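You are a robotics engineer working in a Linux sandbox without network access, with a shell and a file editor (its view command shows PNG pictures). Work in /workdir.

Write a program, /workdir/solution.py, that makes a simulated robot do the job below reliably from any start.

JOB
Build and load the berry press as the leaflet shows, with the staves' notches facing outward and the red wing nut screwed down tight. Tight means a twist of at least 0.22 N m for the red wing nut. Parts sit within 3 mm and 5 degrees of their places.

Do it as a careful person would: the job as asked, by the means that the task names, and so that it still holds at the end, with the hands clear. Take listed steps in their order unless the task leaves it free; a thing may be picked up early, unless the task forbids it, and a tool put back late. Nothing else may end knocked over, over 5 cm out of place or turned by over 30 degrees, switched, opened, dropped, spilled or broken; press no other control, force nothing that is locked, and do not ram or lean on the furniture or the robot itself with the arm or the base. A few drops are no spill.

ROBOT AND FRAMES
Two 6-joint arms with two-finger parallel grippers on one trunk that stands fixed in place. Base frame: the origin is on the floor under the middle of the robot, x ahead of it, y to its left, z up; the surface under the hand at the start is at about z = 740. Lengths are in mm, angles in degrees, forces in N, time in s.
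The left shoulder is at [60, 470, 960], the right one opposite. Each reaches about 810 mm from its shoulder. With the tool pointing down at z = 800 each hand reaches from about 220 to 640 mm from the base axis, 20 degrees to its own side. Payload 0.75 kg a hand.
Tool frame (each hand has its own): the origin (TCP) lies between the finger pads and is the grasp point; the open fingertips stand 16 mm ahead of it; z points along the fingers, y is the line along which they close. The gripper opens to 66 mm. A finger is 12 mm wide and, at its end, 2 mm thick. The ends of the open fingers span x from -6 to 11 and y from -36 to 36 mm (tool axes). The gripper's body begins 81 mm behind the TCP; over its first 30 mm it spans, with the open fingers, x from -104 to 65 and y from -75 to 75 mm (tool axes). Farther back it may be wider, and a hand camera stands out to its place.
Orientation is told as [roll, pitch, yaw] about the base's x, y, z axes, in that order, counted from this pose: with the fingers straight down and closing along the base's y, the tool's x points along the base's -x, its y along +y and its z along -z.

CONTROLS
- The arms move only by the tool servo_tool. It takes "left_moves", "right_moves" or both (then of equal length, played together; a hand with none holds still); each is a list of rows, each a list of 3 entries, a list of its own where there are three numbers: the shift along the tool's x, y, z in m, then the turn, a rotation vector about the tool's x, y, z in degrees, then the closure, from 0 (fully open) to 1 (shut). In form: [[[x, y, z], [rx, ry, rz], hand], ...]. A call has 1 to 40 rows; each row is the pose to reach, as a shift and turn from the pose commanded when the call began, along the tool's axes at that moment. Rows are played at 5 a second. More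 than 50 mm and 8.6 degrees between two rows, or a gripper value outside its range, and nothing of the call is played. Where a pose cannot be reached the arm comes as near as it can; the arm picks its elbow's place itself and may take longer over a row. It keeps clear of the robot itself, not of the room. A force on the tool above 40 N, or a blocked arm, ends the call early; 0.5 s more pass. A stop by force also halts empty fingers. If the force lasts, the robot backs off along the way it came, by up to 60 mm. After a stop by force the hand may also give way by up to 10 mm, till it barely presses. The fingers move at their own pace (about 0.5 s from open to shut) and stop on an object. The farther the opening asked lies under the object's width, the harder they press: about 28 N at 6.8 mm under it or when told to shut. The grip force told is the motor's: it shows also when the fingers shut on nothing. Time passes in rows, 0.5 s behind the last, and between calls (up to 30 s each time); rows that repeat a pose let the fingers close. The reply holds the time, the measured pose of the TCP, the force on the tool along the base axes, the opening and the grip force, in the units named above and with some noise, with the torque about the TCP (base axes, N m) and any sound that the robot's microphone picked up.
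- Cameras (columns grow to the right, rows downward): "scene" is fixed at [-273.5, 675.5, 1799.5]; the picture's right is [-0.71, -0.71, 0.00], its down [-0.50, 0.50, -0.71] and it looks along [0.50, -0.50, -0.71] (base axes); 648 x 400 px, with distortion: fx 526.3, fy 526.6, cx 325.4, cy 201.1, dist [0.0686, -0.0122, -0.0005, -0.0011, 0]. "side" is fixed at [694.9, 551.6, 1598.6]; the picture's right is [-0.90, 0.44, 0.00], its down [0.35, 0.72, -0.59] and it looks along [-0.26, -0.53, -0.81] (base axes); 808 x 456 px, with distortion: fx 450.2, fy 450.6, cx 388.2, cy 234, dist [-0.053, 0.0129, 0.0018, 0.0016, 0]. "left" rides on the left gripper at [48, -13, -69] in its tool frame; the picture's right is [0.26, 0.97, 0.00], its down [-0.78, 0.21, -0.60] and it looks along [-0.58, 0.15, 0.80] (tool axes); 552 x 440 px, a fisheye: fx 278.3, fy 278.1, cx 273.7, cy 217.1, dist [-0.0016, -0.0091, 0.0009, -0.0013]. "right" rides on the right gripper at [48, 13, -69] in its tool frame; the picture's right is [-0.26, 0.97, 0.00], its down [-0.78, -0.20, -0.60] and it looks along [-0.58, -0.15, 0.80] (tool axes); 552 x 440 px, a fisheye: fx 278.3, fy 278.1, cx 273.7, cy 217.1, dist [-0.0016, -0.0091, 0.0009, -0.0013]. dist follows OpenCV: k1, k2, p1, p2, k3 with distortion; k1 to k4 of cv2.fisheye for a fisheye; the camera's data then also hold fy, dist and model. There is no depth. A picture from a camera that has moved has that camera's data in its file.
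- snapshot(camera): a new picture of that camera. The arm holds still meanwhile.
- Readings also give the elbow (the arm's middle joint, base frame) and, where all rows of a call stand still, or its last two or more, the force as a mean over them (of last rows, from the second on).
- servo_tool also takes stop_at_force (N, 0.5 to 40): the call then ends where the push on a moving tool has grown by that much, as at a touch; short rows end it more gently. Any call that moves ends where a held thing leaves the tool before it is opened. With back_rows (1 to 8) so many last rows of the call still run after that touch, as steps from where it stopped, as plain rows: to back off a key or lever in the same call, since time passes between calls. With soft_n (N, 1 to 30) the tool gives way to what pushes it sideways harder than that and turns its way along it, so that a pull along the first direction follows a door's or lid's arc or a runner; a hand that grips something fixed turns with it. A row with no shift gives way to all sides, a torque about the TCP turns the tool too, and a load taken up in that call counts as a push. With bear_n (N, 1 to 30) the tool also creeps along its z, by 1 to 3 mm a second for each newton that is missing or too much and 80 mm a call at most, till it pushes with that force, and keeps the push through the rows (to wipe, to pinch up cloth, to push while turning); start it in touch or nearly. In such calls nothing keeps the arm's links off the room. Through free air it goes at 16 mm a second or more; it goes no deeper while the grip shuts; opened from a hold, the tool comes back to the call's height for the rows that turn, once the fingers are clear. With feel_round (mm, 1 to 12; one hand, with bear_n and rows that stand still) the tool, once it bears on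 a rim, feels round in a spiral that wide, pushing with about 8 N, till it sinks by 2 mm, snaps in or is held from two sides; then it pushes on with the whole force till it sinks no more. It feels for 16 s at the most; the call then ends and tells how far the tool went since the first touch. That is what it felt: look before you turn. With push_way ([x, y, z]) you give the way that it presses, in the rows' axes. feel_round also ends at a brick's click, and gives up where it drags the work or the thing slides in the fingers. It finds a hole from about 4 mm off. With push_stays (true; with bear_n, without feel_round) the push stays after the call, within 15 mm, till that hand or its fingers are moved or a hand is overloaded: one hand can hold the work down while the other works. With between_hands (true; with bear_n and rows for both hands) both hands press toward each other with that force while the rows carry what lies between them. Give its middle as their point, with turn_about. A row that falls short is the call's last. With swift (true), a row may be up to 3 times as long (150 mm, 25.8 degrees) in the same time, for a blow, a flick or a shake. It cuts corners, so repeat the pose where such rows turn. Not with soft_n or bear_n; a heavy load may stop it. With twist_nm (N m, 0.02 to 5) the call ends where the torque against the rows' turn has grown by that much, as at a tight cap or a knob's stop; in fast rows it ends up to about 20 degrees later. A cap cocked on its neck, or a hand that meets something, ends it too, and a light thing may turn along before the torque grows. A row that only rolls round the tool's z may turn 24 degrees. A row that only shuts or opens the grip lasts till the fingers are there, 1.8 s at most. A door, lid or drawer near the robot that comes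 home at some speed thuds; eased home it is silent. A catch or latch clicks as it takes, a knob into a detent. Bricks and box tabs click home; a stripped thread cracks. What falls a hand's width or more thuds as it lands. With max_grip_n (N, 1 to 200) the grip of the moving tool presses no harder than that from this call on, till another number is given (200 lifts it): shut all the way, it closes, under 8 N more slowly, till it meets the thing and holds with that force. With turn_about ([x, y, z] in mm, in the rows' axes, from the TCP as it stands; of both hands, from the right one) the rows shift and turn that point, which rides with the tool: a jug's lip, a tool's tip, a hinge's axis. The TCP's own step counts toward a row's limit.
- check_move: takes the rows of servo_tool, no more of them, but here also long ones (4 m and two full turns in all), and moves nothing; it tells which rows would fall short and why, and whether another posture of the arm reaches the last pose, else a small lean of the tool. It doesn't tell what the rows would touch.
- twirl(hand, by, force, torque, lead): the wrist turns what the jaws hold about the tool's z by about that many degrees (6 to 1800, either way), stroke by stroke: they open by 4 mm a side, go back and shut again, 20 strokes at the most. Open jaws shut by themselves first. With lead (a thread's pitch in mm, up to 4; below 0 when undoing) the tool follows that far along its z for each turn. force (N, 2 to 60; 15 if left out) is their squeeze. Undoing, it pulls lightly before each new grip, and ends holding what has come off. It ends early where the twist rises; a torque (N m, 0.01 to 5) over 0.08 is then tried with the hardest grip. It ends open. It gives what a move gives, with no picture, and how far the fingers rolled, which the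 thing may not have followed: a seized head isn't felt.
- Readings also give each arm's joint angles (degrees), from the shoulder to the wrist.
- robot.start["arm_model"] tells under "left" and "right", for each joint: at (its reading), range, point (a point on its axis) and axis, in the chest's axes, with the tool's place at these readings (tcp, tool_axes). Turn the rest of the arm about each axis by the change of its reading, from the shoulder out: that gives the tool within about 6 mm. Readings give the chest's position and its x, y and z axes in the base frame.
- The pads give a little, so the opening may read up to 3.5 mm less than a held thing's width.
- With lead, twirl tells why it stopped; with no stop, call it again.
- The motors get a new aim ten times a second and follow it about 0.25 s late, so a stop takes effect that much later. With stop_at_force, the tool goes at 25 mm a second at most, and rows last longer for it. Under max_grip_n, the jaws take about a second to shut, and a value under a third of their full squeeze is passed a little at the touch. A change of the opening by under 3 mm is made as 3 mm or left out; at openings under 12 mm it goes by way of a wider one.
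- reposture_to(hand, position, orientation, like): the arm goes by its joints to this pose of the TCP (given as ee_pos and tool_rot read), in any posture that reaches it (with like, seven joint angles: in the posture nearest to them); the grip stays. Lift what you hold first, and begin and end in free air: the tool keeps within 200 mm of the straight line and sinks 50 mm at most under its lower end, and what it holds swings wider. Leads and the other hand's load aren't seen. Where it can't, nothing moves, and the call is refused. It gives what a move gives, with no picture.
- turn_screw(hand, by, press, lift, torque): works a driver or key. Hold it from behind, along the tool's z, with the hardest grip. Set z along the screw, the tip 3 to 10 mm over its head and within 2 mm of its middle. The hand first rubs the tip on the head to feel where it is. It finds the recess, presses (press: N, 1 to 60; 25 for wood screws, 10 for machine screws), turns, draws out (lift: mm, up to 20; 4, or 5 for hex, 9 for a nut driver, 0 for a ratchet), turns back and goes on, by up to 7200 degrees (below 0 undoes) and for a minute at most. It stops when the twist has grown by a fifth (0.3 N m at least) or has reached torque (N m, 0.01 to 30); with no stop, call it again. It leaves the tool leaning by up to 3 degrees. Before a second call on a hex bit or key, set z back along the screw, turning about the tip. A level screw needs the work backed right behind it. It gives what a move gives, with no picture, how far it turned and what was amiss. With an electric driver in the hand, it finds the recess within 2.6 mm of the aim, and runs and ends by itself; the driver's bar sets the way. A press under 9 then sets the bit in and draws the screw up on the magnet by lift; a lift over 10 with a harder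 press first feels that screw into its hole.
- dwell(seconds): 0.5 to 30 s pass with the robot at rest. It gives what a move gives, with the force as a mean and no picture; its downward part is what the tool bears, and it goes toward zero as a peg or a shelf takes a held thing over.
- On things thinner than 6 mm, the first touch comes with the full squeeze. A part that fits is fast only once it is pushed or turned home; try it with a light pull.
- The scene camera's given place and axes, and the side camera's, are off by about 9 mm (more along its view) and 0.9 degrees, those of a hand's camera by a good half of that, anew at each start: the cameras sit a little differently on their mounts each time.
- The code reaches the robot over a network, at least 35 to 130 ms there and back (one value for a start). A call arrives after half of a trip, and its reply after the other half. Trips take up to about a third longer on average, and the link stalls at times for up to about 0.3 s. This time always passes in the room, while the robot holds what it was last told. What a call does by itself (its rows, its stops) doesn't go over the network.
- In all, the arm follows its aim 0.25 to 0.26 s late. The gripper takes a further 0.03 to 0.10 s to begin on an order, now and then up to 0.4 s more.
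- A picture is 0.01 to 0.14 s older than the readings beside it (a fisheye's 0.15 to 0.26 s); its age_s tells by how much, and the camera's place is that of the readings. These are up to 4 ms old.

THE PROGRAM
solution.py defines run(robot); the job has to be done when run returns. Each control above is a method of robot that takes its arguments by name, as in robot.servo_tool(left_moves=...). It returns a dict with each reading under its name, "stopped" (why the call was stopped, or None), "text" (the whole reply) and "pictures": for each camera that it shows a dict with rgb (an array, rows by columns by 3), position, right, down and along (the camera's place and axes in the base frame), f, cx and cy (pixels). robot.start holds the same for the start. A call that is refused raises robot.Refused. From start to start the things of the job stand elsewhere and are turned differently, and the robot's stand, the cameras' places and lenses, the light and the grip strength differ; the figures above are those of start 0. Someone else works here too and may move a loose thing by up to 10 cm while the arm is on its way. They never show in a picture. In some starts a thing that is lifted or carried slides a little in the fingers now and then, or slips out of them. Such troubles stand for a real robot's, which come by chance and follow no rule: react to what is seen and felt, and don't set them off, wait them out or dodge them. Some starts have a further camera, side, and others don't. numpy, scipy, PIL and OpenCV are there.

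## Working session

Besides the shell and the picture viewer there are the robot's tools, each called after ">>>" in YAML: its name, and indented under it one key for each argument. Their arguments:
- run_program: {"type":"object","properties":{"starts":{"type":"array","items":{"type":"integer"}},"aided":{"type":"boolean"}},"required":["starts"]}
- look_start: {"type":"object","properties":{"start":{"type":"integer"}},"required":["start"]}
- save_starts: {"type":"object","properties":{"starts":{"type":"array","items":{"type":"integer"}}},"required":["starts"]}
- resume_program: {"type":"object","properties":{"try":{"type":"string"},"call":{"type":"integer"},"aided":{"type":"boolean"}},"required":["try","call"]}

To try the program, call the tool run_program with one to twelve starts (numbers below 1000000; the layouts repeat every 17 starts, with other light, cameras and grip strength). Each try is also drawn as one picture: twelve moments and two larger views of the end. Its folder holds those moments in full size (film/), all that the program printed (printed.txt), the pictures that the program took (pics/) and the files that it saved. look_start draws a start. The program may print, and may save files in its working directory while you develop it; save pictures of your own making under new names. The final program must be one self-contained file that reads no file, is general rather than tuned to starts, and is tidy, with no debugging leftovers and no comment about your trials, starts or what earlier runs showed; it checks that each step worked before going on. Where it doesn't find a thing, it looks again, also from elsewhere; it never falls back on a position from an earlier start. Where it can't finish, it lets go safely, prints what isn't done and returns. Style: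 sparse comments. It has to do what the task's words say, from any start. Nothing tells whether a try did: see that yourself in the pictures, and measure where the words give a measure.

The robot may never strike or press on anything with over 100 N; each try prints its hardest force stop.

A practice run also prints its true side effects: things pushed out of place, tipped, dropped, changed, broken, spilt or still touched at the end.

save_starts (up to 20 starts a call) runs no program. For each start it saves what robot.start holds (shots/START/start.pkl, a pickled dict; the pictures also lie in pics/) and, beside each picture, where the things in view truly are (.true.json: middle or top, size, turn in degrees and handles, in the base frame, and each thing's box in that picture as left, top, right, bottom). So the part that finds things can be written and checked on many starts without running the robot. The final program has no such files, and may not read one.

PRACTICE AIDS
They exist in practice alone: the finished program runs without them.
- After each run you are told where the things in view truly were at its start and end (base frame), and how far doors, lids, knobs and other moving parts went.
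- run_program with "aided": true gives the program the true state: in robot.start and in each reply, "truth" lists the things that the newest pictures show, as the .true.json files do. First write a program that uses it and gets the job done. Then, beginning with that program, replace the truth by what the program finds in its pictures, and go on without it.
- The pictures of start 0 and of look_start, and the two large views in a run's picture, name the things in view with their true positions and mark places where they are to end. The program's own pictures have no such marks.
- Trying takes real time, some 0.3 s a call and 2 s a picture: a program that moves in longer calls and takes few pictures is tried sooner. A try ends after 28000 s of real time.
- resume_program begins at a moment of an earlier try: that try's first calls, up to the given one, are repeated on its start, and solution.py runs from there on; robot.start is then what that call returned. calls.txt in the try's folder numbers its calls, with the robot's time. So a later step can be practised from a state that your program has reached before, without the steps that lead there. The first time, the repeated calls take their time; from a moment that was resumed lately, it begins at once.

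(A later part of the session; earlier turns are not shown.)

```bash
cd /workdir && cat src/10_geom.py src/15_kin.py src/18_shape.py src/20_shapes.py src/22_base.py src/24_parts.py
```

```text
from functools import lru_cache, partial
from itertools import product

import numpy as np
import cv2
from scipy.optimize import least_squares
from scipy.spatial import ConvexHull, cKDTree
from scipy.spatial.transform import Rotation

TABLE = 740.0
EX, EY, EZ = np.eye(3)


# ---------------------------------------------------------------- geometry

def unit(v):
    v = np.asarray(v, float)
    return v / (np.linalg.norm(v, axis=-1, keepdims=True) + 1e-12)


def norm(v):
    return float(np.linalg.norm(v))


def wrap(a, period=360.0):
    return (a + period / 2) % period - period / 2


def heading(v):
    return float(np.degrees(np.arctan2(v[1], v[0])))


def polar(angle, r=1.0, z=0.0):
    return np.array([r * np.cos(np.radians(angle)), r * np.sin(np.radians(angle)), z])


def pose(x=0.0, y=0.0, z=0.0, yaw=0.0):
    T = turn(EZ * yaw)
    T[:3, 3] = x, y, z
    return T


def turn(rotvec):
    T = np.eye(4)
    T[:3, :3] = cv2.Rodrigues(np.radians(rotvec))[0]
    return T


def motion(d):
    """Pose from a shift (mm) and a rotation vector (degrees)."""
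    T = turn(d[3:])
    T[:3, 3] = d[:3]
    return T


def offset(T):
    return np.r_[T[:3, 3], Rotation.from_matrix(T[:3, :3]).as_rotvec(degrees=True)]


def inv(T):
    M = np.eye(4)
    M[:3, :3] = T[:3, :3].T
    M[:3, 3] = -T[:3, :3].T @ T[:3, 3]
    return M


def apply(T, P):
    return np.asarray(P, float) @ T[:3, :3].T + T[:3, 3]


def shifted(T, d):
    M = T.copy()
    M[:3, 3] += d
    return M


def yaw_of(T):
    return heading(T[:3, 0])


def lean_of(T):
    return float(np.degrees(np.arccos(np.clip(T[2, 2], -1, 1))))


def gap(A, B):
    """Distance and angle between two poses."""
    d = offset(inv(A) @ B)
    return norm(d[:3]), norm(d[3:])


# ---------------------------------------------------------------- kinematics

SHOULDER = {'left': np.array([60.0, 470.0, 960.0]), 'right': np.array([60.0, -470.0, 960.0])}
DOWN = turn(EY * 180)
UPPER, FORE, HAND = np.array([59.55, 0, 300.0]), 300.0, 199.8
REACH = 590.0


def forward(side, q):
    T = pose(*SHOULDER[side], q[0]) @ turn(EY * q[1]) @ pose(*UPPER) @ turn(EY * q[2]) @ pose(z=FORE, yaw=q[3])
    return T @ turn(EY * q[4]) @ pose(z=HAND, yaw=q[5])


def wrist(side, T):
    return T[:3, 3] - HAND * T[:3, 2] - SHOULDER[side]


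def joints(side, T):
    w, upper, bend = wrist(side, T), norm(UPPER), np.arctan2(UPPER[0], UPPER[2])
    elbow = np.arccos(np.clip((w @ w - upper ** 2 - FORE ** 2) / (2 * FORE * upper), -1, 1))
    lift = np.arctan2(np.hypot(w[0], w[1]), w[2]) - np.arctan2(FORE * np.sin(elbow), upper + FORE * np.cos(elbow))
    q = np.r_[heading(w), np.degrees([lift - bend, elbow + bend])]
    M = (inv(pose(yaw=q[0]) @ turn(EY * (q[1] + q[2]))) @ T)[:3, :3]
    return np.r_[q, heading(M[:, 2]), np.degrees(np.arccos(np.clip(M[2, 2], -1, 1))), heading(M[2] * [-1, 1, 1])]


def change(A, B):
    """Shift and turn from pose A to pose B, along the base axes."""
    return np.r_[B[:3, 3] - A[:3, 3], Rotation.from_matrix(B[:3, :3] @ A[:3, :3].T).as_rotvec(degrees=True)]


def jacobian(side, q):
    T = forward(side, q)
    return np.transpose([change(T, forward(side, q + 0.01 * e)) / 0.01 for e in np.eye(6)])


# ---------------------------------------------------------------- shapes

class Shape:
    """Convex pieces and turned profiles, with points along their edges."""

    def __init__(self, colour=None):
        self.colour, self.cover = colour, self
        self.edges = np.zeros((0, 14))
        self.hulls, self.cones, self.corners, self.faces, self.skins = [], [], [], [], {}

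    def add_edges(self, P, T, Na, Nb, crease, weight):
        n = len(P)
        cols = [np.broadcast_to(c, (n, 3)) for c in (P, T, Na, Nb)]
        self.edges = np.vstack([self.edges, np.c_[(*cols, np.full(n, crease), np.full(n, weight))]])

    def hull(self, points, step=4.0, weight=1.0, sharp=20.0, keep=None):
        points = np.asarray(points, float)
        h = ConvexHull(points)
        self.hulls.append(h.equations[np.unique(h.equations.round(4), axis=0, return_index=True)[1]])
        self.corners.append(points[h.vertices])
        self.faces.extend(points[h.simplices])
        for i, tri in enumerate(h.simplices if weight else []):
            for k, j in enumerate(h.neighbors[i]):
                na, nb = h.equations[i, :3], h.equations[j, :3]
                if j < i or na @ nb > 0.9999:
                    continue
                a, b = points[np.delete(tri, k)]
                n = int(norm(b - a) / step + 0.7)
                if n and (keep is None or keep(a, b)):
                    P = a + np.outer((np.arange(n) + 0.5) / n, b - a)
                    self.add_edges(P, unit(b - a), na, nb, na @ nb < np.cos(np.radians(sharp)), weight)
        return self

    def box(self, x, y, z, at=np.eye(4), **options):
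        return self.hull(apply(at, [(a, b, c) for a in x for b in y for c in z]), **options)

    def prism(self, section, x, at=np.eye(4), **options):
        """A section in y and z, drawn out along x."""
        return self.hull(apply(at, [(a, b, c) for a in x for b, c in section]), **options)

    def lathe(self, profile, centre=(0.0, 0.0), step=4.0, weight=1.0, sharp=20.0, hide=()):
        """A closed profile of (r, z), counterclockwise, turned about an upright axis."""
        prof = np.asarray(profile, float)
        side = unit(np.roll(prof, -1, 0) - prof)
        normals = np.c_[side[:, 1], -side[:, 0]]
        for i, (r, z) in enumerate(prof):
            nxt = prof[(i + 1) % len(prof)]
            if max(r, nxt[0]) > 0:
                self.cones.append([*centre, r, z, *nxt, *normals[i], step, weight])
            if r > 0:
                n = int(2 * np.pi * r / step) + 6
                a = (np.arange(n) + 0.37 * i) * 2 * np.pi / n
                out = np.c_[np.cos(a), np.sin(a), 0 * a]
                P = out * r + [*centre, z]
                na, nb = (out * m[0] + EZ * m[1] for m in (normals[i - 1], normals[i]))
                self.corners.append(P[::max(1, n // 16)])
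                if weight and i not in hide:
                    crease = normals[i - 1] @ normals[i] < np.cos(np.radians(sharp))
                    self.add_edges(P, np.cross(EZ, out), na, nb, crease, weight)
        return self

    def outline(self, eye):
        """Edge points that face the eye: place, direction, outward normal (0 at creases), weight."""
        E = self.edges
        to_eye = unit(eye - E[:, :3])
        fa, fb = (E[:, 6:9] * to_eye).sum(1), (E[:, 9:12] * to_eye).sum(1)
        rim = fa * fb < 0
        ok = rim | ((E[:, 12] > 0) & (np.minimum(fa, fb) > 0))
        rows = [np.c_[E[:, :6], unit(E[:, 6:9] + E[:, 9:12]) * rim[:, None], E[:, 13]][ok]]
        for cx, cy, r0, z0, r1, z1, a, b, step, weight in self.cones:
            e = eye - [cx, cy, 0]
            c = (r0 - b * (e[2] - z0) / a) / np.hypot(e[0], e[1] + 1e-9) if a > 0.3 and weight else 2
            n = int(np.hypot(r1 - r0, z1 - z0) / step + 0.5)
            for s in (-1, 1) if abs(c) < 1 and n else ():
                out = polar(heading(e) + s * np.degrees(np.arccos(c)))
                p0, p1 = out * r0 + [cx, cy, z0], out * r1 + [cx, cy, z1]
                P = p0 + np.outer((np.arange(n) + 0.5) / n, p1 - p0)
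                rows.append(np.c_[P, np.tile(np.r_[unit(p1 - p0), out * a + EZ * b, weight], (n, 1))])
        return np.vstack(rows)

    def hides(self, eye, P, slack=0.5):
        """Which of the points lie behind this shape as seen from the eye."""
        hidden = np.zeros(len(P), bool)
        D = P - eye
        length = np.linalg.norm(D, axis=1)
        D = D / length[:, None]
        mid, size = self.ball()
        along = D @ (mid - eye)
        near = np.flatnonzero((norm(mid - eye) ** 2 - along ** 2 < size ** 2) & (length > along - size))
        D, end, hit = D[near], length[near] - slack, hidden[near]
        with np.errstate(divide='ignore', invalid='ignore'):
            for planes in self.hulls if len(near) else ():
                rate = D @ planes[:, :3].T
                t = -(planes[:, :3] @ eye + planes[:, 3] + 0.05) / rate
                enter, leave = np.where(rate < 0, t, 0).max(1), np.where(rate >= 0, t, 1e9).min(1)
                hit |= enter < np.minimum(leave, end)
            for cx, cy, r0, z0, r1, z1, a, b, _, _ in self.cones if len(near) else ():
                e = eye - [cx, cy, 0]
                if abs(a) < 1e-6:
                    roots = [(z0 - e[2]) / D[:, 2]]
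                else:
                    k, m = r0 - b * (e[2] - z0) / a, -b * D[:, 2] / a
                    A, B = (D[:, :2] ** 2).sum(1) - m * m, D[:, :2] @ e[:2] - k * m
                    root = np.sqrt(B * B - A * (e[:2] @ e[:2] - k * k) - 1e-3)
                    roots = [(-B - root) / A, (-B + root) / A]
                for t in roots:
                    X = e + D * t[:, None]
                    s = (np.hypot(X[:, 0], X[:, 1]) - r0) / (r1 - r0) if abs(a) < 1e-6 else (X[:, 2] - z0) / (z1 - z0)
                    hit |= (t > 0) & (t < end - slack) & (s >= 0) & (s <= 1)
        hidden[near] = hit
        return hidden

    def ball(self):
        if not hasattr(self, 'points'):
            self.points = np.vstack(self.corners)
            self.middle = (self.points.min(0) + self.points.max(0)) / 2
            self.size = np.linalg.norm(self.points - self.middle, axis=1).max() + 2
        return self.middle, self.size

    def skin(self, step):
        """Points all over the surface, about a step apart."""
        if step not in self.skins:
            P = []
            for a, b, c in self.faces:
                n = int(max(norm(a - b), norm(b - c), norm(c - a)) / step * 1.5) + 1
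                u, v = np.triu_indices(n + 1)
                P.append(a + np.outer(u, b - c) / n + np.outer(v, c - a) / n)
            for cx, cy, r0, z0, r1, z1, *_ in self.cones:
                for r, z in np.linspace((r0, z0), (r1, z1), int(np.hypot(r1 - r0, z1 - z0) / step) + 2):
                    a = np.linspace(0, 2 * np.pi, int(2 * np.pi * r / step) + 2)
                    P.append(np.c_[cx + r * np.cos(a), cy + r * np.sin(a), z + 0 * a])
            P = np.vstack(P)
            P = P[np.argsort(-np.linalg.norm(P - self.ball()[0], axis=1))]
            self.skins[step] = P[np.unique(np.floor(P / step), axis=0, return_index=True)[1]]
        return self.skins[step]


def finger_shape(side):
    def points(rows):
        return [(x, side * y, z) for x, y, z in rows]
    blade = [(8.8, 0, 16), (-0.9, 0, 16), (8.8, 2.1, 16), (-0.9, 2.1, 16),
             (20.2, 5.7, -42), (20.2, 27.8, -42), (-25.8, 6.9, -54), (-25.8, 26, -54)]
    shape = Shape('dark').hull(points(blade), step=1.5, sharp=120, keep=lambda a, b: max(a[2], b[2]) > 0)
    swollen = [(x + np.sign(x - 4), y + (1 if i % 2 * (i > 3) or i in (2, 3) else -1), z + 1) for i, (x, y, z) in enumerate(blade)]
    shape.cover = Shape().hull(points(swollen), weight=0)
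    knuckle = [(21, -41), (26, -46), (28, -54), (25, -61), (20, -80), (-26, -80), (-27, -52)]
    shape.cover.hull(points([(x, y, z) for x, z in knuckle for y in (4.5, 29)]), weight=0)
    return shape


FINGERS = {side: finger_shape(side) for side in (-1, 1)}


def fingers(width, **options):
    return [Body(FINGERS[side], pose(y=side * width / 2), **options) for side in (-1, 1)]


def hand_shape(side):
    body = Shape().box((-26, 26), (-76, 76), (-112, -76), weight=0).box((-104, -20), (-24, 24), (-140, -92), weight=0)
    return body.box((25, 68), (side * 3, side * 25), (-95, -66), weight=0).box((-35, 35), (-35, 35), (-235, -110), weight=0)


HANDS = {'left': hand_shape(-1), 'right': hand_shape(1)}


@lru_cache(None)
def hand_cloud(side, width):
    """Points on the gripper's body and its fingers, in the tool's frame; a narrow gap between the fingers counts as solid."""
    clouds = [HANDS[side].skin(7)]
    for way, finger in FINGERS.items():
        tip, rest = finger.skin(2), finger.cover.skin(5)
        points = np.vstack([tip[tip[:, 2] > -25], rest[rest[:, 2] <= -25]])
        clouds.append(points + EY * way * width / 2)
    if width < 26:
        clouds.append(points[::3] * [1, 0, 1])
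    return np.vstack(clouds)


def base_shape():
    s = Shape('green').lathe([(0, 39.7), (91.6, 39.7), (93.5, 46), (97, 62), (91.5, 62), (91.5, FLOOR), (0, FLOOR)], hide=(5,), sharp=40)
    top, slant = 67.3, np.tan(np.radians(18))
    for k in range(10):
        at = pose(yaw=18 + 36 * k)
        wall = [(77.3, FLOOR), (77.3, top), (72.1, top), (70.2, 64.6), (70.2, FLOOR)]
        s.hull(apply(at, [(r, side * r * slant, z) for side in (-1, 1) for r, z in wall]), sharp=35,
               keep=lambda a, b: min(a[2], b[2]) > 60 and norm(a - b) > 20)
        lip = [(50.6, FLOOR), (50.6, top), (54.2, top), (55.2, 65.5), (55.2, FLOOR)]
        s.hull(apply(at, [(r, y, z) for y in (-10, 10) for r, z in lip]), sharp=35, keep=lambda a, b: max(a[2], b[2]) > 60)
        wedge = [(59, 3.2, FLOOR), (59, 3.2, 64), (59.6, 2.2, top), (73.4, 7.9, FLOOR), (73.4, 7.9, 64), (73.4, 6.7, top)]
        s.hull(apply(pose(yaw=36 * k), [(r, side * y, z) for side in (-1, 1) for r, y, z in wedge]), sharp=35,
               keep=lambda a, b: min(a[2], b[2]) > 66)
    s.prism([(-9.1, FLOOR), (9.1, FLOOR), (6.4, 57.4), (-6.4, 57.4)], (-46, 46))
    leg = [(105.7, 10, 2.5), (88, 10, 2.5), (76.6, 12.8, 39.7), (50, 12.8, 39.7)]
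    for a in (90, 210, 330):
        s.hull(apply(pose(yaw=a), [(r, side * y, z) for side in (-1, 1) for r, y, z in leg]), keep=lambda a, b: min(a[2], b[2]) < 30)
    return s


FLOOR, SPINDLE_TOP = 50.0, 216.0
BASE = base_shape()
SPINDLE = Shape('steel').lathe([(0, 57), (6.9, 57), (6.9, SPINDLE_TOP - 4), (3.9, SPINDLE_TOP), (0, SPINDLE_TOP)], hide=(1,))
PRESS = [(BASE, np.eye(4)), (SPINDLE, np.eye(4))]
SPOUT = Shape().box((-8, 8), (-127, -85), (15, 50), weight=0)


def arc(r, y, n):
    a = np.degrees(np.arcsin(y / r))
    return [polar(b, r)[:2] for b in np.linspace(a, 180 - a, n)]


def stave_shape():
    trunk = [(a * x, b * y, z) for a in (-1, 1) for b in (-1, 1) for x, y, z in ((13.6, 6.2, 0), (14.5, 7, 5), (14.5, 7, 77.6))]
    tenon = [(14.5, -7, 77.6), (14.5, 1.6, 77.6), (14.5, 1.6, 90), (13.3, -1.8, 95), (13.3, -6.8, 95), (14.5, -7, 90)]
    s = Shape('oak').hull(trunk, step=2, sharp=40)
    return s.hull([(a * x, y, z) for a in (-1, 1) for x, y, z in tenon], step=2, sharp=40)


def hoop_shape(Ri=67, Ro=73, H=16, L=91.5, lw=10.2, Rc=68.5, zc=7):
    s = Shape('green').lathe([(Rc, 0), (Ro, 0), (Ro, H), (Ri, H), (Ri, zc)], sharp=50)
    for side in (-1, 1):
        s.box((side * (Ro - 1), side * L), (-lw, lw), (0, H), step=2.5)
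    return s


def bag_shape(R=47.7, y0=10.7, H=59.1, zc=52, Rt=45.4, yt=12.1, zb=10.1, Rb=44.4):
    rings = ((Rb, y0 + 1, 0), (R, y0, zb), (R, y0, zc), (Rt, yt, H))
    return Shape('berry').hull([(x, y - 29.5, z) for r, flat, z in rings for x, y in arc(r, flat, 17)], step=3, sharp=80)


def board_shape(R=53, H=13.7, ky=28, kr=7.8, kb=5.8, kh=40, y0=0.3, hr=9):
    s = Shape('beech')
    outer, inner = arc(R, y0, 25), arc(hr, y0, 5)
    for k in range(4):
        s.hull([(x, y - 26.5, z) for x, y in outer[6 * k:6 * k + 7] + inner[k:k + 2] for z in (0, H)], step=3, sharp=40,
               keep=lambda a, b: norm(a - b) < 30 or max(a[1], b[1]) < -26)
    return s.lathe([(0, H), (kb, H), (kr, kh), (0, kh)], centre=(0, ky - 26.5), step=2, hide=(1,))


def block_shape(a=12, b=28, H=36):
    return Shape('walnut').box((-a, a), (-b, b), (0, H), step=2.5)


def plate_shape(R=37.6, t=5.5, rb=15.8, H=19.5, rh=7.6):
    s = Shape('grey').lathe([(rh, t - 0.5), (R, t - 0.5), (R, t), (rb, t), (rb, H), (rh, H)], step=2.5, hide=(0,))
    return s.lathe([(rh, 0), (R - 1, 0), (R - 1, t - 1), (rh, t - 1)], weight=0)


def nut_shape(R=16.6, H=24.8, rh=6.7, L=44.5, t=5.3, z0=5.4, z1=24.4, ze=13.8, xe=33):
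    s = Shape('red').lathe([(rh, 0), (R, 0), (R, H), (rh, H)], step=2.5)
    for side in (-1, 1):
        s.hull([(side * x, y, z) for y in (-t, t) for x, z in ((14, z0), (xe, z0), (L, ze), (L, z1), (14, z1))], step=2.5, sharp=50)
    return s


class Kind:
    """A kind of part, or a group of them: shape, the turn after which it looks the same, and its level as supplied."""

    def __init__(self, name, shape, period, level=TABLE, slots=(np.eye(4),)):
        self.name, self.shape, self.period, self.level = name, shape, period, level
        self.parts = [(shape, at) for at in slots]
        corners = np.vstack([apply(at, np.vstack(shape.corners)) for at in slots])
        self.middle = (corners.min(0) + corners.max(0)) / 2
        self.radius = np.linalg.norm(corners - self.middle, axis=1).max()


BAG = Kind('pulp bag', bag_shape(), 360, TABLE + 4)
STAVE = Kind('stave', stave_shape(), 360, TABLE + 8)
HOOP = Kind('hoop', hoop_shape(), 180)
BOARD = Kind('half board', board_shape(), 360)
BLOCK = Kind('block', block_shape(), 180)
PLATE = Kind('plate', plate_shape(), 15)
NUT = Kind('wing nut', nut_shape(), 180)
BAG_PAIR = Kind('tray', BAG.shape, 180, BAG.level, [pose(yaw=a) @ pose(y=35) for a in (0, 180)])
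STAVE_ROWS = Kind('rack', STAVE.shape, 360, STAVE.level, [pose(x, y) for y in (30, -30) for x in range(-88, 89, 44)])
RACK = Kind('rack', Shape().box((-117, 117), (-47, 47), (-8, 11), weight=0), 180)
TRAY = Kind('tray', Shape().box((-68, 68), (-77, 77), (-4, 12), weight=0), 180)
```

```bash
cd /workdir && cat src/40_arm.py src/45_plan.py
```

```text
# ---------------------------------------------------------------- arms

OPEN = 66.0
SAG = np.array([0, 1.05, 0.55, 0, 0, 0])
FRICTION = np.array([0.12, 0.75, 0.4, 0.15, 0.15, 0.15])
MOUNTS = {'left': motion(np.array([47.7, -12.55, -69.1, -31.169, -23.951, 72.437])),
          'right': motion(np.array([47.4, 12.55, -69.85, -25.687, -33.353, 100.797]))}
FAST, CARRY, SLOW, CREEP = (46, 8.2), (34, 7), (12, 4), (4, 2)


class Slipped(Exception):
    """A move was cut short, or a part left the fingers."""


class Arm:
    """One arm. Poses are true ones: the joints' offsets, sag and friction are allowed for here."""

    def __init__(self, robot, side):
        self.robot, self.side = robot, side
        self.mount, self.white = MOUNTS[side], np.zeros(3)
        self.offset = self.bias = self.way = np.zeros(6)
        self.sag, self.closure, self.command, self.synced = SAG, 0.0, None, False
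        self.held = self.grip = self.girth = None
        self.note(robot.start)
        self.command = self.q

    def note(self, reply):
        T = np.eye(4)
        T[:3, :3] = Rotation.from_euler('xyz', reply[self.side + '_tool_rot'], degrees=True).as_matrix()
        T[:3, 3] = reply[self.side + '_ee_pos']
        self.reply, self.q = reply, joints(self.side, T @ DOWN)
        self.width, self.squeeze = reply[self.side + '_gripper_width'], reply[self.side + '_grasp_force']
        self.force = np.array(reply[self.side + '_force'])

    @property
    def tool(self):
        return forward(self.side, self.q + self.offset)

    def sync(self):
        """Makes the commanded pose a known one."""
        T = forward(self.side, self.q - SAG) @ DOWN
        try:
            self.note(self.robot.reposture_to(hand=self.side, position=T[:3, 3].tolist(),
                                              orientation=Rotation.from_matrix(T[:3, :3]).as_euler('xyz', degrees=True).tolist()))
        except self.robot.Refused:
            return
        self.command, self.synced = joints(self.side, T @ DOWN), True

    def play(self, rows, command, **options):
        self.note(self.robot.servo_tool(**{self.side + '_moves': rows}, **options))
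        self.command = command
        if self.reply['stopped']:
            log('STOPPED', self.reply['stopped'])  #D
            why, self.command, self.synced = self.reply['stopped'], self.q - SAG / 2, False
            self.sag, self.way = SAG, np.zeros(6)
            raise Slipped(why)

    def send(self, commands, **options):
        """Plays joint commands as rows, in as few calls as may be."""
        while commands:
            poses = [forward(self.side, q) for q in [self.command] + commands[:40]]
            n = (np.cumsum([gap(a, b)[1] for a, b in zip(poses, poses[1:])]) < 176).sum()
            steps = [offset(inv(poses[0]) @ T) for T in poses[1:n + 1]]
            self.play([[(d[:3] / 1000).tolist(), d[3:].tolist(), self.closure] for d in steps], commands[n - 1], **options)
            commands = commands[n:]

    def roll(self, angle, pace, **options):
        angles = np.linspace(0, angle, int(abs(angle) / pace) + 2)[1:]
        rows = [[[0, 0, 0], [0, 0, float(a)], self.closure] for a in angles]
        self.play(rows, self.command + [0, 0, 0, 0, 0, angle], **options)

    def rows(self, path, pace):
        """Commands, a row apart, along a path of true joint angles; friction is led by its width."""
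        q, line = self.q, [self.command]
        for goal in np.asarray(path) - self.offset:
            self.way = np.where(np.abs(goal - q) > 0.04, np.sign(goal - q), self.way)
            q = np.where(np.abs(goal - q) > 0.04, goal, q)
            end = q - self.sag + FRICTION * self.way
            line.extend(np.linspace(line[-1], end, int(np.abs(end - line[-1]).max() / 3) + 2)[1:])
        poses = [forward(self.side, q) for q in line]
        length = np.cumsum([0] + [max(np.divide(gap(a, b), pace)) + 1e-6 for a, b in zip(poses, poses[1:])])
        marks = np.linspace(0, length[-1], int(length[-1]) + 2)[1:]
        return list(np.transpose([np.interp(marks, length, column) for column in np.transpose(line)]))

    def follow(self, path, pace=SLOW, rest=2, **options):
        rows = self.rows(path, pace)
        self.send(rows + rows[-1:] * rest, **options)
        sag = np.clip(self.q - self.command + FRICTION * self.way, SAG - 0.6, SAG + 0.6)
        self.sag = self.sag + (sag - self.sag) * [0.5, 1, 1, 0.3, 0.3, 0.3]

    def line(self, goal, start=None):
        """Joint angles along a straight move of the tool."""
        start = self.tool if start is None else start
        d = change(start, goal)
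        steps = np.linspace(0, 1, int(norm(d[:3]) / 12) + 2)[1:]
        return [joints(self.side, shifted(pose(*start[:3, 3]) @ turn(d[3:] * s) @ pose(*-start[:3, 3]) @ start, d[:3] * s))
                for s in steps]

    def move(self, goal, pace=SLOW, **options):
        self.follow(self.line(goal), pace, **options)

    def miss(self, goal, point):
        return np.r_[apply(goal, point) - apply(self.tool, point), change(self.tool, goal)[3:]]

    def settle(self, goal, point=np.zeros(3), within=0.5):
        """Brings a point that rides with the tool to its place; the wrist, with least friction, does the last bit."""
        for _ in range(3):
            d = self.miss(goal, point)
            if norm(d[:2]) < 3.5 and abs(d[2]) < 2 and norm(d[3:5]) < 1.2:
                break
            self.move(goal)
        for _ in range(4):
            d = self.miss(goal, point)
            if norm(d[:2]) < within and abs(d[5]) < 0.8:
                break
            J = jacobian(self.side, self.q + self.offset)
            J[:3] += np.cross(np.radians(J[3:].T), self.tool[:3, :3] @ point).T
            weight = np.array([3, 3, 0.2, 0.3, 0.3, 1])
            dq = np.linalg.lstsq(J[:, 3:] * weight[:, None], d * weight, rcond=None)[0]
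            self.way = self.way * [0, 0, 0, 1, 1, 1]
            self.follow([self.q + self.offset + np.r_[0, 0, 0, np.clip(dq, -2, 2)]], rest=1)
        log('settled', self.miss(goal, point))  #D

    def ease(self):
        """Takes the strain off the joints, where the hand is."""
        self.sag, self.way = SAG, np.zeros(6)
        self.send(self.rows([self.q + self.offset], SLOW))

    def open(self, width=OPEN):
        self.held, self.closure = None, 1 - min(width, OPEN) / OPEN
        for _ in range(3):
            try:
                return self.send([self.command] * 3, max_grip_n=200)
            except Slipped:
                self.sync()

    def close(self, force):
        self.closure = 1.0
        self.send([self.command] * 3, max_grip_n=force)

    def picture(self):
        return self.robot.snapshot(camera=self.side)['pictures'][self.side]

    def view(self, pic=None, q=None, width=None):
        q = self.q if q is None else q
        view = View(pic or self.picture(), forward(self.side, q + self.offset), self.mount, self.white,
                    fingers(width or self.width, held=True, seen=0))
        view.side, view.q = self.side, q
        return view

    def adopt(self, view):
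        """Takes the tool pose that a fit has found."""
        self.offset = joints(self.side, view.tool) - view.q

    def tune_camera(self, shots):
        """The table's colour, and the camera's place as the open fingers show it."""
        grid = np.mgrid[60:500:6, 20:200:6].reshape(2, -1).T
        samples = []
        for pic, q in shots:
            view = self.view(pic, q)
            P = view.on_level(grid, TABLE)
            u, v = grid[view.lens.inside(grid) & (P[:, 0] > 300) & (P[:, 0] < 620) & (np.abs(P[:, 1]) < 560)].T
            samples.append(np.log(pic['rgb'][v, u] + 10.0))
        self.white = np.median(np.vstack(samples), 0)
        mean = dict(shots[0][0], rgb=np.mean([pic['rgb'] for pic, _ in shots], 0))
        fits = []
        for depth in (0, -6, 6):
            view, pair = View(mean, np.eye(4), MOUNTS[self.side] @ pose(z=depth), self.white), fingers(self.width)
            fit(view, pair, (4, 4, 4, 0.35, 0.35, 0.35), reach=36)
            fits.append((min(finger.score for finger in pair), view.camera))
        self.mount = max(fits, key=lambda f: f[0])[1]
        log(self.side, 'mount', change(MOUNTS[self.side], self.mount), [round(f[0], 2) for f in fits])  #D


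# ---------------------------------------------------------------- planning

class Grasp:
    """The tool's pose on a part, with the fingertip pads at a point of it."""

    def __init__(self, point, yaw, tilt, width, slack=12.0, cost=0.0, pad=(4, 0, 8), aside=(0, 0, 0)):
        self.T = pose(*point, yaw) @ turn(EY * tilt) @ DOWN @ pose(*np.negative(pad))
        self.entry = pose(*aside) @ self.T
        self.width, self.opening, self.cost = width, min(width + slack, OPEN), cost


TILTS = (0, 12, -12, 24, -24, 35, -35, 45, -45)
GRASPS = {
    STAVE: [Grasp((0, -2.7, 87.5), yaw, tilt, 8.6, 5.5, aside=(0, -1, 0)) for yaw in (0, 180) for tilt in TILTS]
    + [Grasp((0, y, z), yaw, tilt, 29, 7, 1.0) for y, z in ((-2, 88), (0, 83)) for yaw in (90, 270) for tilt in TILTS],
    BAG: [Grasp((x, -0.5, 44), yaw, tilt, 36.5 - x * x / 200, 9, (x / 14) ** 2)
          for x in (0, 19, -19, 24, -24) for yaw in (0, 180) for tilt in TILTS],
    HOOP: [Grasp(polar(a, r, 11.5), a + yaw, tilt, width, 8, cost) for yaw in (90, 270) for tilt in TILTS[:5]
           for a, r, width, cost in [(0, 79.2, 24.5, 0)] + [(a, 70, 6, 1) for a in (36, 72, 108, 144)]],
    BOARD: [Grasp((0, 1.5, 31), yaw, tilt, 15, 9) for yaw in range(0, 360, 30) for tilt in TILTS],
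    BLOCK: [Grasp((0, 0, 26), 0, tilt, 56) for tilt in TILTS]
    + [Grasp((0, y, 26), 90, tilt, 24, 9, abs(y) / 20) for y in (0, 14, -14) for tilt in TILTS],
    PLATE: [Grasp((0, 0, 16), 0, tilt, 31.6, 16) for tilt in TILTS],
    NUT: [Grasp((0, 0, 15), 0, tilt, 33.2, 16) for tilt in TILTS]
    + [Grasp((0, 0, 16), yaw, tilt, 33.2, 16, 1.0) for yaw in (30, -30) for tilt in TILTS[1:7]],
}
BACK = 45.0


class Thing:
    def __init__(self, kind, T):
        self.kind, self.T, self.seat, self.amiss = kind, T, None, False

    def points(self):
        return apply(self.T, self.kind.shape.skin(1.5))


class Relief:
    """The heights of all that stands on the table, widened by several margins."""

    CELL, CORNER, SIZE = 1.5, np.array([60.0, -900.0]), (600, 1200)
    MARGINS = (1.5, 3, 4.5, 7.5, 12, 18)

    def __init__(self, points):
        heights = np.full(self.SIZE, TABLE - 20, np.float32)
        np.maximum.at(heights, self.cells(points), points[:, 2])
        discs = [cv2.getStructuringElement(cv2.MORPH_ELLIPSE, (int(2 * m / self.CELL) + 1,) * 2) for m in self.MARGINS]
        self.levels = [cv2.dilate(heights, disc) + m / 2 for m, disc in zip(self.MARGINS, discs)]

    def cells(self, P):
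        return tuple(np.clip((P[:, :2] - self.CORNER) / self.CELL, 0, np.subtract(self.SIZE, 1)).astype(int).T)

    def room(self, P):
        """The widest margin that all the points keep."""
        cells, room = self.cells(P), 0.0
        for margin, level in zip(self.MARGINS, self.levels):
            if (P[:, 2] <= level[cells]).any():
                break
            room = margin
        return room


def forearm(side, q):
    """Points along the underside of the forearm."""
    T = pose(*SHOULDER[side], q[0]) @ turn(EY * q[1]) @ pose(*UPPER) @ turn(EY * q[2])
    return apply(T, [(20, y, z) for y in (-20, 0, 20) for z in range(100, 320, 20)]) - 15 * EZ


def reachable(side, T):
    w = wrist(side, T)
    if norm(w) > REACH or norm(w[:2]) < 170 or w[0] < 70:
        return False
    q = joints(side, T)
    return abs(q[3]) < 80 and 15 < q[4] < 120 and abs(q[5]) < 166


def lean_to_reach(side, T, point):
    """The pose, tipped toward the shoulder about a point of the tool as far as the arm's length needs."""
    pivot, axis = pose(*apply(T, point)), unit(np.cross(wrist(side, T), EZ))
    for angle in np.arange(0, 40, 0.5):
        leaned = pivot @ turn(axis * angle) @ inv(pivot) @ T
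        if norm(wrist(side, leaned)) <= REACH:
            break
    return leaned


def rate(side, T, opening, relief, rise):
    """What it costs to have the fingers open at a pose, come there from behind and rise from there; inf if it can't be."""
    lean = lean_of(T @ DOWN)
    if lean > 50 or norm(wrist(side, shifted(T, rise * EZ))) > REACH or not reachable(side, T):
        return np.inf
    P, q = apply(T, hand_cloud(side, opening)), joints(side, T)
    if P[:, 2].min() < TABLE + 2 or P[:len(HANDS[side].skin(7)), 2].min() < TABLE + 12 or relief.room(forearm(side, q)) < 18:
        return np.inf
    room = relief.room(P)
    for back in (15, 30, BACK) if room and lean > 1 else ():
        room = min(room, relief.room(P - back * T[:3, 2]))
    if not room:
        return np.inf
    return 9 / room + (lean / 30) ** 2 + max(0, norm(wrist(side, T)) - 570) / 20 + (q[5] / 200) ** 2 + max(0, 30 - q[4]) / 10


def station(side, kind, T, grasp, relief, rise, period=None):
    """The best way to hold a part at a pose, among those that its symmetry allows: cost and the part's pose."""
    poses = [T @ pose(yaw=a) for a in range(0, 360, period or kind.period)]
    return min(((rate(side, P @ grasp.T, grasp.opening, relief, rise), P) for P in poses), key=lambda option: option[0])


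def skewed(side, kind, T, grasp, relief, rise):
    """The best way to take a loose block askew, so that the closing fingers turn it square."""
    poses = [(abs(a) / 8, T @ pose(yaw=a + b)) for a in (15, -15, 28, -28) for b in (0, 180)]
    return min(((extra + rate(side, P @ grasp.T, OPEN, relief, rise), P) for extra, P in poses), key=lambda option: option[0])


def route(side, start, goal, cloud, point, relief):
    """Joint angles from one tool pose up, over all that is in the way and down to another."""
    def raised(T, level):
        for _ in range(3):
            T = lean_to_reach(side, shifted(T, EZ * max(0, level - apply(T, cloud)[:, 2].min())), point)
        return T

    def column(T, level):
        low = apply(T, cloud)[:, 2].min()
        return [T] + [raised(T, z) for z in np.arange(level, low, -12)[::-1]]

    def across(stops, level):
        Q = [joints(side, T) for T in stops]
        Q = np.vstack([np.linspace(a, b, int(np.abs((b - a) * [3, 3, 3, 1, 1, 0.5]).max() / 6) + 2) for a, b in zip(Q, Q[1:])])
        return [raised(forward(side, q), level) for q in Q]

    for near in (None, 340):
        for level in (800, 830, 860, 885, 910, 940, 975, 1000):
            up, down = column(start, level), column(goal, level)[::-1]
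            stops = [up[-1], down[0]]
            if near:
                pulled = [shifted(T, unit(wrist(side, T) * [1, 1, 0]) * min(0, near - norm(wrist(side, T)[:2]))) for T in stops]
                stops[1:1] = pulled
            over = across(stops, level)
            if all(relief.room(np.vstack([apply(T, cloud), forearm(side, joints(side, T))])) >= 12 for T in over):
                return [joints(side, T) for T in up + over + down]
    log('NO FREE ROUTE')  #D
    return [joints(side, T) for T in up + over + down]
```

```bash
cd /workdir && cat src/50_bench.py src/55_planner.py
```

```text
# ---------------------------------------------------------------- the bench

class Seat:
    """A place on the press: its pose on the base and the depth to which it holds a part.

    The part comes from `aside` to the `mouth`, is steadied again at the height `pause` unless the seat guides it,
    and slides home by itself from the height `fall`.
    """

    def __init__(self, kind, at, depth, aside=(0, 0), mouth=(0, 0), pause=None, fall=0.0):
        self.kind, self.at, self.depth = kind, at, depth
        self.aside, self.mouth, self.pause, self.fall = pose(*aside), pose(*mouth), pause, fall


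LOAD = FLOOR + 62
SEATS = {
    BAG: [Seat(BAG, pose(yaw=a) @ pose(y=29.5, z=FLOOR), 17.5, (0, 12), pause=5) for a in (0, 180)],
    STAVE: [Seat(STAVE, pose(yaw=a) @ pose(y=62.7, z=FLOOR), 17.5, (0, 8)) for a in range(0, 360, 36)],
    HOOP: [Seat(HOOP, pose(z=FLOOR + 77.6), 18, fall=7)],
    BOARD: [Seat(BOARD, pose(yaw=a) @ pose(y=27.5, z=LOAD), 33, (0, 12), (0, -1.2), 17) for a in (0, 180)],
    BLOCK: [Seat(BLOCK, pose(yaw=a) @ pose(x=24, z=LOAD + 13.7), 27, (10, 0), (2, 0), 5) for a in (0, 180)],
    PLATE: [Seat(PLATE, pose(z=LOAD + 49.7), SPINDLE_TOP - LOAD - 49.7)],
    NUT: [Seat(NUT, pose(z=SPINDLE_TOP - 3), 3)],
}
SWEEPS = ([(-5, 250, -5), (25, 250, -5), (55, 270, -5), (55, 470, 8), (25, 470, 8), (-5, 470, 8)],
          [(-20, 380, 0), (10, 360, 0), (40, 360, 0), (70, 400, 0), (40, 520, 15), (10, 520, 15), (10, 210, -15), (40, 210, -15)])
ARM_DOUBT = (4, 4, 3, 0.6, 0.6, 0.6)


class Unfinished(Exception):
    pass


class Bench:
    """What is known of the table, and the ways to look at it and to move over it."""

    def __init__(self, robot):
        self.arms = {side: Arm(robot, side) for side in SHOULDER}
        self.base = self.front = self.busy = None
        self.things, self.fixtures, self.walls = [], [], np.zeros((0, 3))

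    def of(self, kind):
        return [thing for thing in self.things if thing.kind is kind]

    def relief(self, *without):
        press = apply(self.base, np.vstack([BASE.skin(1.5), SPINDLE.skin(1.5), SPOUT.skin(1.5)]))
        loose = [thing.points() for thing in self.things + self.fixtures if thing not in without]
        return Relief(np.vstack([press, self.walls + 330 * EZ] + loose))

    @staticmethod
    def outlook(side, angle, radius, tilt, z=1030):
        angle *= -np.sign(SHOULDER[side][1])
        return pose(*(SHOULDER[side] + polar(angle, radius))[:2], z, angle) @ turn(EY * -tilt) @ DOWN

    def cloud(self, arm):
        """Points of the hand and its load in the tool's frame, and the lowest of them."""
        if arm.held:
            shape = arm.held.kind.shape
            return np.vstack([hand_cloud(arm.side, round(arm.width)), apply(arm.grip, shape.skin(4))]), arm.grip[:3, 3]
        return hand_cloud(arm.side, round(arm.width)), np.array([4.0, 0, 16])

    def travel(self, arm, goal):
        if self.busy not in (None, arm):
            self.park(self.busy)
        self.busy = arm
        if not arm.synced:
            arm.sync()
        path = route(arm.side, arm.tool, goal, *self.cloud(arm), self.relief(arm.held))
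        arm.sag = SAG
        arm.follow(path, CARRY if arm.held else FAST)
        drift, arm.offset = arm.offset - arm.bias, arm.bias
        log('arrived', change(goal, forward(arm.side, arm.q + arm.offset + drift)))  #D

    def park(self, arm):
        self.busy = None
        goal = self.outlook(arm.side, -10, 260, 0, 1060)
        if self.base is None:
            arm.follow([joints(arm.side, goal)], FAST, 0)
        else:
            self.travel(arm, goal)
        self.busy = None

    def sweep(self, arm, outlooks):
        shots = []
        for place in outlooks:
            goal = self.outlook(arm.side, *place)
            if self.base is None:
                arm.follow([joints(arm.side, goal)], FAST)
            else:
                self.travel(arm, goal)
            shots.append((arm.picture(), arm.q))
        self.park(arm)
        return shots

    def survey(self):
        """Looks the table over, tunes cameras and arms on the base, and notes where the parts are."""
        for arm in self.arms.values():
            arm.sync()
            self.park(arm)
        shots = {arm: [] for arm in self.arms.values()}
        for outlooks in SWEEPS:
            for arm in shots:
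                shots[arm] += self.sweep(arm, outlooks)
                arm.tune_camera(shots[arm])
            base, offsets = calibrate([arm.view(*shot) for arm in shots for shot in shots[arm]])
            if base is None:
                continue
            self.base, self.things, self.fixtures = base, [], []
            for arm in shots:
                arm.offset = arm.bias = offsets[arm.side]
            views = [arm.view(*shot) for arm in shots for shot in shots[arm]]
            self.front, self.walls = floor_plan(views)
            log('base', offset(base), offsets, 'front', self.front)  #D
            if min([self.gather(views, kind) for kind in (HOOP, STAVE, BAG, NUT, PLATE, BLOCK, BOARD)]) > 0.3:
                break
        if self.base is None:
            raise Unfinished('the press base was not found')

    def overlooks(self, p):
        """Arms and tool poses from which a point of the table and its surroundings can be seen."""
        side = min(SHOULDER, key=lambda side: norm(p - SHOULDER[side]))
        reach, inward = (p - SHOULDER[side])[:2], -np.sign(SHOULDER[side][1])
        for aslant, short in ((0, 70), (14, 150), (-14, 150), (0, 0)):
            radius = np.clip(norm(reach) - short, 210, 470)
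            tilt = np.clip((norm(reach) - short - radius) / 6, -15, 20)
            yield self.arms[side], self.outlook(side, np.clip(inward * heading(reach) + aslant, -30, 70), radius, tilt)

    def find(self, thing):
        """Looks for a part that isn't where it was thought to be: first near that place, then all over the table."""
        kind, p, views = thing.kind, thing.T[:3, 3], []
        log('LOST', kind.name, p)  #D
        self.things.remove(thing)
        ghost = Thing(kind, thing.T)
        tours = [[place] for place in self.overlooks(p)]
        tours += [[(arm, self.outlook(side, *place)) for place in sweep] for sweep in SWEEPS for side, arm in self.arms.items()]
        for tour in tours:
            self.fixtures.append(ghost)
            for arm, goal in tour:
                self.travel(arm, goal)
                views.append(arm.view())
            self.fixtures.remove(ghost)
            if self.gather(views[-len(tour):], kind):
                return
        raise Unfinished('the ' + kind.name + ' was not found again')

    def check_base(self, arm):
        view, bodies = self.look(arm, press=True, reach=20)
        arm.adopt(view)
        return bodies['press'].score > 0.5

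    def place_base(self, arm):
        """Measures where the base has been shifted to, and takes along what is seated on it; False if it isn't seen."""
        view, steady = arm.view(), (1, 1, 3, 0.5, 0.5, 0.3)
        found = sight_base(view, steady, yaw_of(self.base))
        body = Body(PRESS, found[1] if found else self.base, (8, 8, 0, 0, 0, 3))
        fit(view, [body], steady, 10 if found else 24)
        log('place base %.2f' % body.score, bool(found), change(self.base, body.T))  #D
        show(view, {'press': body})  #D
        if body.score < 0.55:
            return False
        for thing in self.things:
            thing.T = body.T @ inv(self.base) @ thing.T if thing.seat else thing.T
        self.base = body.T
        arm.adopt(view)
        return True

    def find_base(self):
        for arm, goal in self.overlooks(self.base[:3, 3]):
            self.travel(arm, goal)
            if self.place_base(arm):
                return
        raise Unfinished('the press base was not found again')

    def vacant(self, kind, T):
        """Whether a part could lie there, going by the others."""
        p = apply(T, kind.middle)
        near = [t for t in self.things if np.linalg.norm((t.points() - p)[:, :2], axis=1).min() < 8]
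        return not near and norm((p - self.base[:3, 3])[:2]) > 80 and p[0] > self.front - 50

    def gather(self, views, kind):
        """Adds the missing parts of a kind that the views show; returns the least merit among them."""
        merits = [1.0]
        for group, fixture in ((STAVE_ROWS, RACK), (BAG_PAIR, TRAY)):
            if group.shape is kind.shape and not self.of(kind):
                best = max((body for view in views for body in spot(view, group)), key=lambda b: b.merit, default=None)
                if best and best.merit > 0.2:
                    facing = best.T @ pose(yaw=180 * (best.T[0, 1] > 0))
                    self.things += [Thing(kind, facing @ at) for _, at in group.parts]
                    self.fixtures.append(Thing(fixture, best.T))
                    merits.append(best.merit)
                    log('group', group.name, offset(best.T), best.merit)  #D
        if len(self.of(kind)) < len(SEATS[kind]):
            for body in sorted((body for view in views for body in spot(view, kind)), key=lambda b: -b.merit):
                if len(self.of(kind)) < len(SEATS[kind]) and body.merit > 0.2 and self.vacant(kind, body.T):
                    self.things.append(Thing(kind, body.T))
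                    merits.append(body.merit)
                    log('found', kind.name, offset(body.T), body.merit)  #D
        return min(merits) * (len(self.of(kind)) == len(SEATS[kind]))

    @staticmethod
    def feel_grip(arm, view):
        """Measures how the part sits in the fingers."""
        hoop = arm.held.kind is HOOP
        body = Body(arm.held.kind.parts, arm.grip, (2.5, 0.7, 2.5, 4 if hoop else 1.5, 5, 2.5), held=True, pivot=pose(4, 0, 8))
        swing(view, body, [span(6, 2), [0], span(6, 2), span(8 if hoop else 2, 2), span(12, 1.5), [0]])
        fit(view, [body], reach=6)
        log('grip %.2f' % body.score, body.d)  #D
        arm.grip = body.T
        return Body(body.parts, body.T, held=True)

    def look(self, arm, doubts=None, press=False, reach=14, view=None):
        """Fits the held part, the press and the doubted things to a picture; returns the view and the bodies."""
        view, doubts = view or arm.view(), doubts or {}
        view.masks['oak'] = view.mask('tan' if press or arm.held else 'glossy oak')
        bodies = {'press': Body(PRESS, self.base, seen=press)}
        for thing in self.things:
            if thing is arm.held:
                bodies[thing] = self.feel_grip(arm, view)
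            elif norm(thing.T[:3, 3] - view.camera[:3, 3]) < 330 or thing in doubts:
                middle = pose(*apply(thing.T, thing.kind.middle), yaw_of(thing.T))
                bodies[thing] = Body(thing.kind.parts, thing.T, doubts.get(thing, 0), pivot=middle, seen=thing in doubts)
        fit(view, list(bodies.values()), ARM_DOUBT, reach)
        show(view, bodies)  #D
        return view, bodies


# ---------------------------------------------------------------- choosing moves

def clearance(seat):
    """How far a part has to rise to be free."""
    return seat.depth + 5 if seat else 20


class Planner(Bench):
    @staticmethod
    def holds(kind, T, relief, rise, how=station):
        """Cost and pose for each arm and grasp that can hold a part there."""
        found = {(side, grasp): how(side, kind, T, grasp, relief, rise) for side in SHOULDER for grasp in GRASPS[kind]}
        return {key: value for key, value in found.items() if value[0] < np.inf}

    def takes(self, thing):
        """The ways to take a part from where it is."""
        relief = self.relief(thing)
        found = self.holds(thing.kind, thing.T, relief, clearance(thing.seat))
        if thing.kind is BLOCK and not thing.seat and min([cost for cost, _ in found.values()], default=np.inf) > 4:
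            askew = self.holds(BLOCK, thing.T, relief, clearance(None), skewed)
            found = {key: value for key, value in askew.items() if key[1].width < 30} | found
        return found

    def spots(self, kind, relief, order):
        """Free poses on the table, in the order of a cost of their places."""
        places = [np.array([x, y, TABLE]) for x in np.arange(self.front + kind.radius - 10, 640, 20) for y in range(-600, 601, 20)]
        cloud = kind.shape.skin(4) * [1, 1, 0]
        for p in sorted(places, key=order)[:500]:
            for yaw in range(0, kind.period, 45):
                if relief.room(apply(pose(*p, yaw), cloud)) >= 12:
                    yield pose(*p, yaw)

    def halts(self, thing, seat, relief):
        """Where a part may be put down to be taken up anew: the pose, and the seat if it is one."""
        for other in SEATS[thing.kind]:
            if other is not seat and all(t.seat is not other for t in self.things):
                yield self.base @ other.at, other
        if thing.kind is not STAVE or lean_of(thing.T) > 30:
            for T in self.spots(thing.kind, relief, lambda p: max(norm((p - s)[:2]) for s in SHOULDER.values())):
                yield T, None

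    def plan(self, things, seat):
        """The next move toward filling a seat: thing, arm, grasp, the thing's pose, its goal and the seat there."""
        kind, picks, options = seat.kind, {thing: self.takes(thing) for thing in things}, []
        if kind is STAVE:
            awkward = [t for t in things if picks[t] and min(cost + key[1].cost * 9 for key, (cost, _) in picks[t].items()) > 9]
            things = [t for t in things if t.seat] or awkward or things
        relief = self.relief(*things[:len(things) == 1], *[t for t in things if t.seat is seat])
        if kind is HOOP:
            relief = self.relief(*things, *self.of(STAVE))
        ends = self.holds(kind, self.base @ seat.at, relief, clearance(seat), partial(station, period=15) if kind is NUT else station)
        if kind is NUT:
            ends = {key: (0, T) for key, (_, T) in ends.items() if key[1] is GRASPS[NUT][0]}

        def pair(thing, places, then, there):
            for key in picks[thing].keys() & places.keys():
                cost = picks[thing][key][0] + places[key][0] + key[1].cost + then
                options.append((cost, thing, self.arms[key[0]], key[1], picks[thing][key][1], places[key][1], there))
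        for thing in things:
            pair(thing, ends, 0, seat)
        if ends and min([o[0] for o in options], default=99) > 11:
            thing = min(things, key=lambda t: min([cost for cost, _ in picks[t].values()], default=np.inf))
            first, last = (sorted(d, key=lambda key: d[key][0] + key[1].cost)[:14] for d in (picks[thing], ends))
            relief, enough = self.relief(thing), len(options) + 100
            for T, there in self.halts(thing, seat, relief) if first else ():
                rise = clearance(there)
                onward = min(station(side, kind, T, grasp, relief, rise)[0] + ends[side, grasp][0] + grasp.cost for side, grasp in last)
                if onward < np.inf:
                    places = {key: station(key[0], kind, T, key[1], relief, rise) for key in (picks[thing] if there else first)}
                    extra = 7 if there and there.pause else 3
                    pair(thing, {key: place for key, place in places.items() if place[0] < np.inf}, onward + extra, there)
                if len(options) > enough:
                    break
        best = min(options, key=lambda o: o[0], default=[np.inf])
        log('plan', kind.name, SEATS[kind].index(seat), 'cost %.1f' % best[0], len(ends), [len(p) for p in picks.values()])  #D
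        return best[1:] if best[0] < np.inf else None

    @staticmethod
    def awkwardness(p):
        """About how many extra moves the job takes with the base at this point."""
        left, right = (norm((p - SHOULDER[side])[:2]) for side in ('left', 'right'))
        ring = np.array([p + polar(a, 62) for a in range(0, 360, 18)])
        far = [np.linalg.norm((ring - SHOULDER[side])[:, :2], axis=1) > 564 for side in ('left', 'right')]
        if min(left, right) > 530 or (far[0] & far[1]).any():
            return 100 + min(left, right) / 100
        return far[0].sum() * 0.6 + np.clip((right - 570) / 16, 0, 7)

    def better_place(self):
        """A pull on the base that pays, if any: the arm, the shift, and the parts that lie in the way."""
        here = self.base[:3, 3]
        movable = [t for t in self.things if t.kind not in (STAVE, BAG)]
        fixed = np.vstack([t.points()[::5] for t in self.things + self.fixtures if t not in movable] + [self.walls])
        trees = [cKDTree(P[:, :2]) for P in [fixed] + [t.points()[::5] for t in movable]]
        feet = np.vstack([BASE.skin(4), SPOUT.skin(4)]) @ self.base[:3, :3].T
        feet = feet[np.linalg.norm(feet[:, :2], axis=1) > 100][::4, :2]

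        def room(p):
            return np.array([min(tree.query(feet + p[:2])[0].min(), tree.query(p[:2])[0] - 98) for tree in trees])
        needed, best = np.minimum(room(here) - 1, 12), (self.awkwardness(here), None, None, [])
        for side, aslant, length in product(SHOULDER, span(24, 6), range(20, 200, 10)):
            shift = polar(heading(SHOULDER[side] - here) + aslant, length)
            goal = here + shift
            cost = max(self.awkwardness(goal + polar(a, 7)) for a in (-45, 45)) + 1 + length / 120 + (aslant / 14) ** 2
            if cost >= best[0] or goal[0] < min(self.front + 100, here[0]) or room(goal)[0] < 18:
                continue
            blocked = (room(goal) < 18) | (np.array([room(p) for p in np.linspace(here, goal, 10)]) < needed).any(0)
            cost += 2.5 * blocked.sum()
            if not blocked[0] and cost < best[0] and self.rim_grasp(side, shift) is not None:
                best = cost, side, shift, [t for t, b in zip(movable, blocked[1:]) if b]
        return best[1:]

    def clearing(self, thing, shift):
        """A move that takes a part out of the way of the base."""
        kind, relief = thing.kind, self.relief(thing)
        picks = self.takes(thing)
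        first = sorted(picks, key=lambda key: picks[key][0] + key[1].cost)[:10]
        track = np.linspace(self.base[:3, 3], self.base[:3, 3] + shift, 10)
        home = SHOULDER[min(SHOULDER, key=lambda side: norm(thing.T[:3, 3] - SHOULDER[side]))]

        def order(p):
            close = np.linalg.norm(track - p, axis=1).min() < 145 + kind.radius
            return norm(p - thing.T[:3, 3]) + 3 * max(0, abs(norm((p - home)[:2]) - 430) - 110) + 1e4 * close
        for T in self.spots(kind, relief, order):
            for side, grasp in first:
                cost, goal = station(side, kind, T, grasp, relief, clearance(None))
                if cost < 3.5:
                    return thing, self.arms[side], grasp, picks[side, grasp][1], goal, None
        return None

    def rim_grasp(self, side, shift):
        """A tool pose on the base's rim from which an arm can draw it that way."""
        poses = [pose(*self.base[:3, 3], heading(shift)) @ Grasp((94.2, 0, 59.5), yaw, 0, 5).T for yaw in (90, 270)]
        return next((T for T in poses if reachable(side, T) and reachable(side, shifted(T, 1.3 * shift))), None)
```

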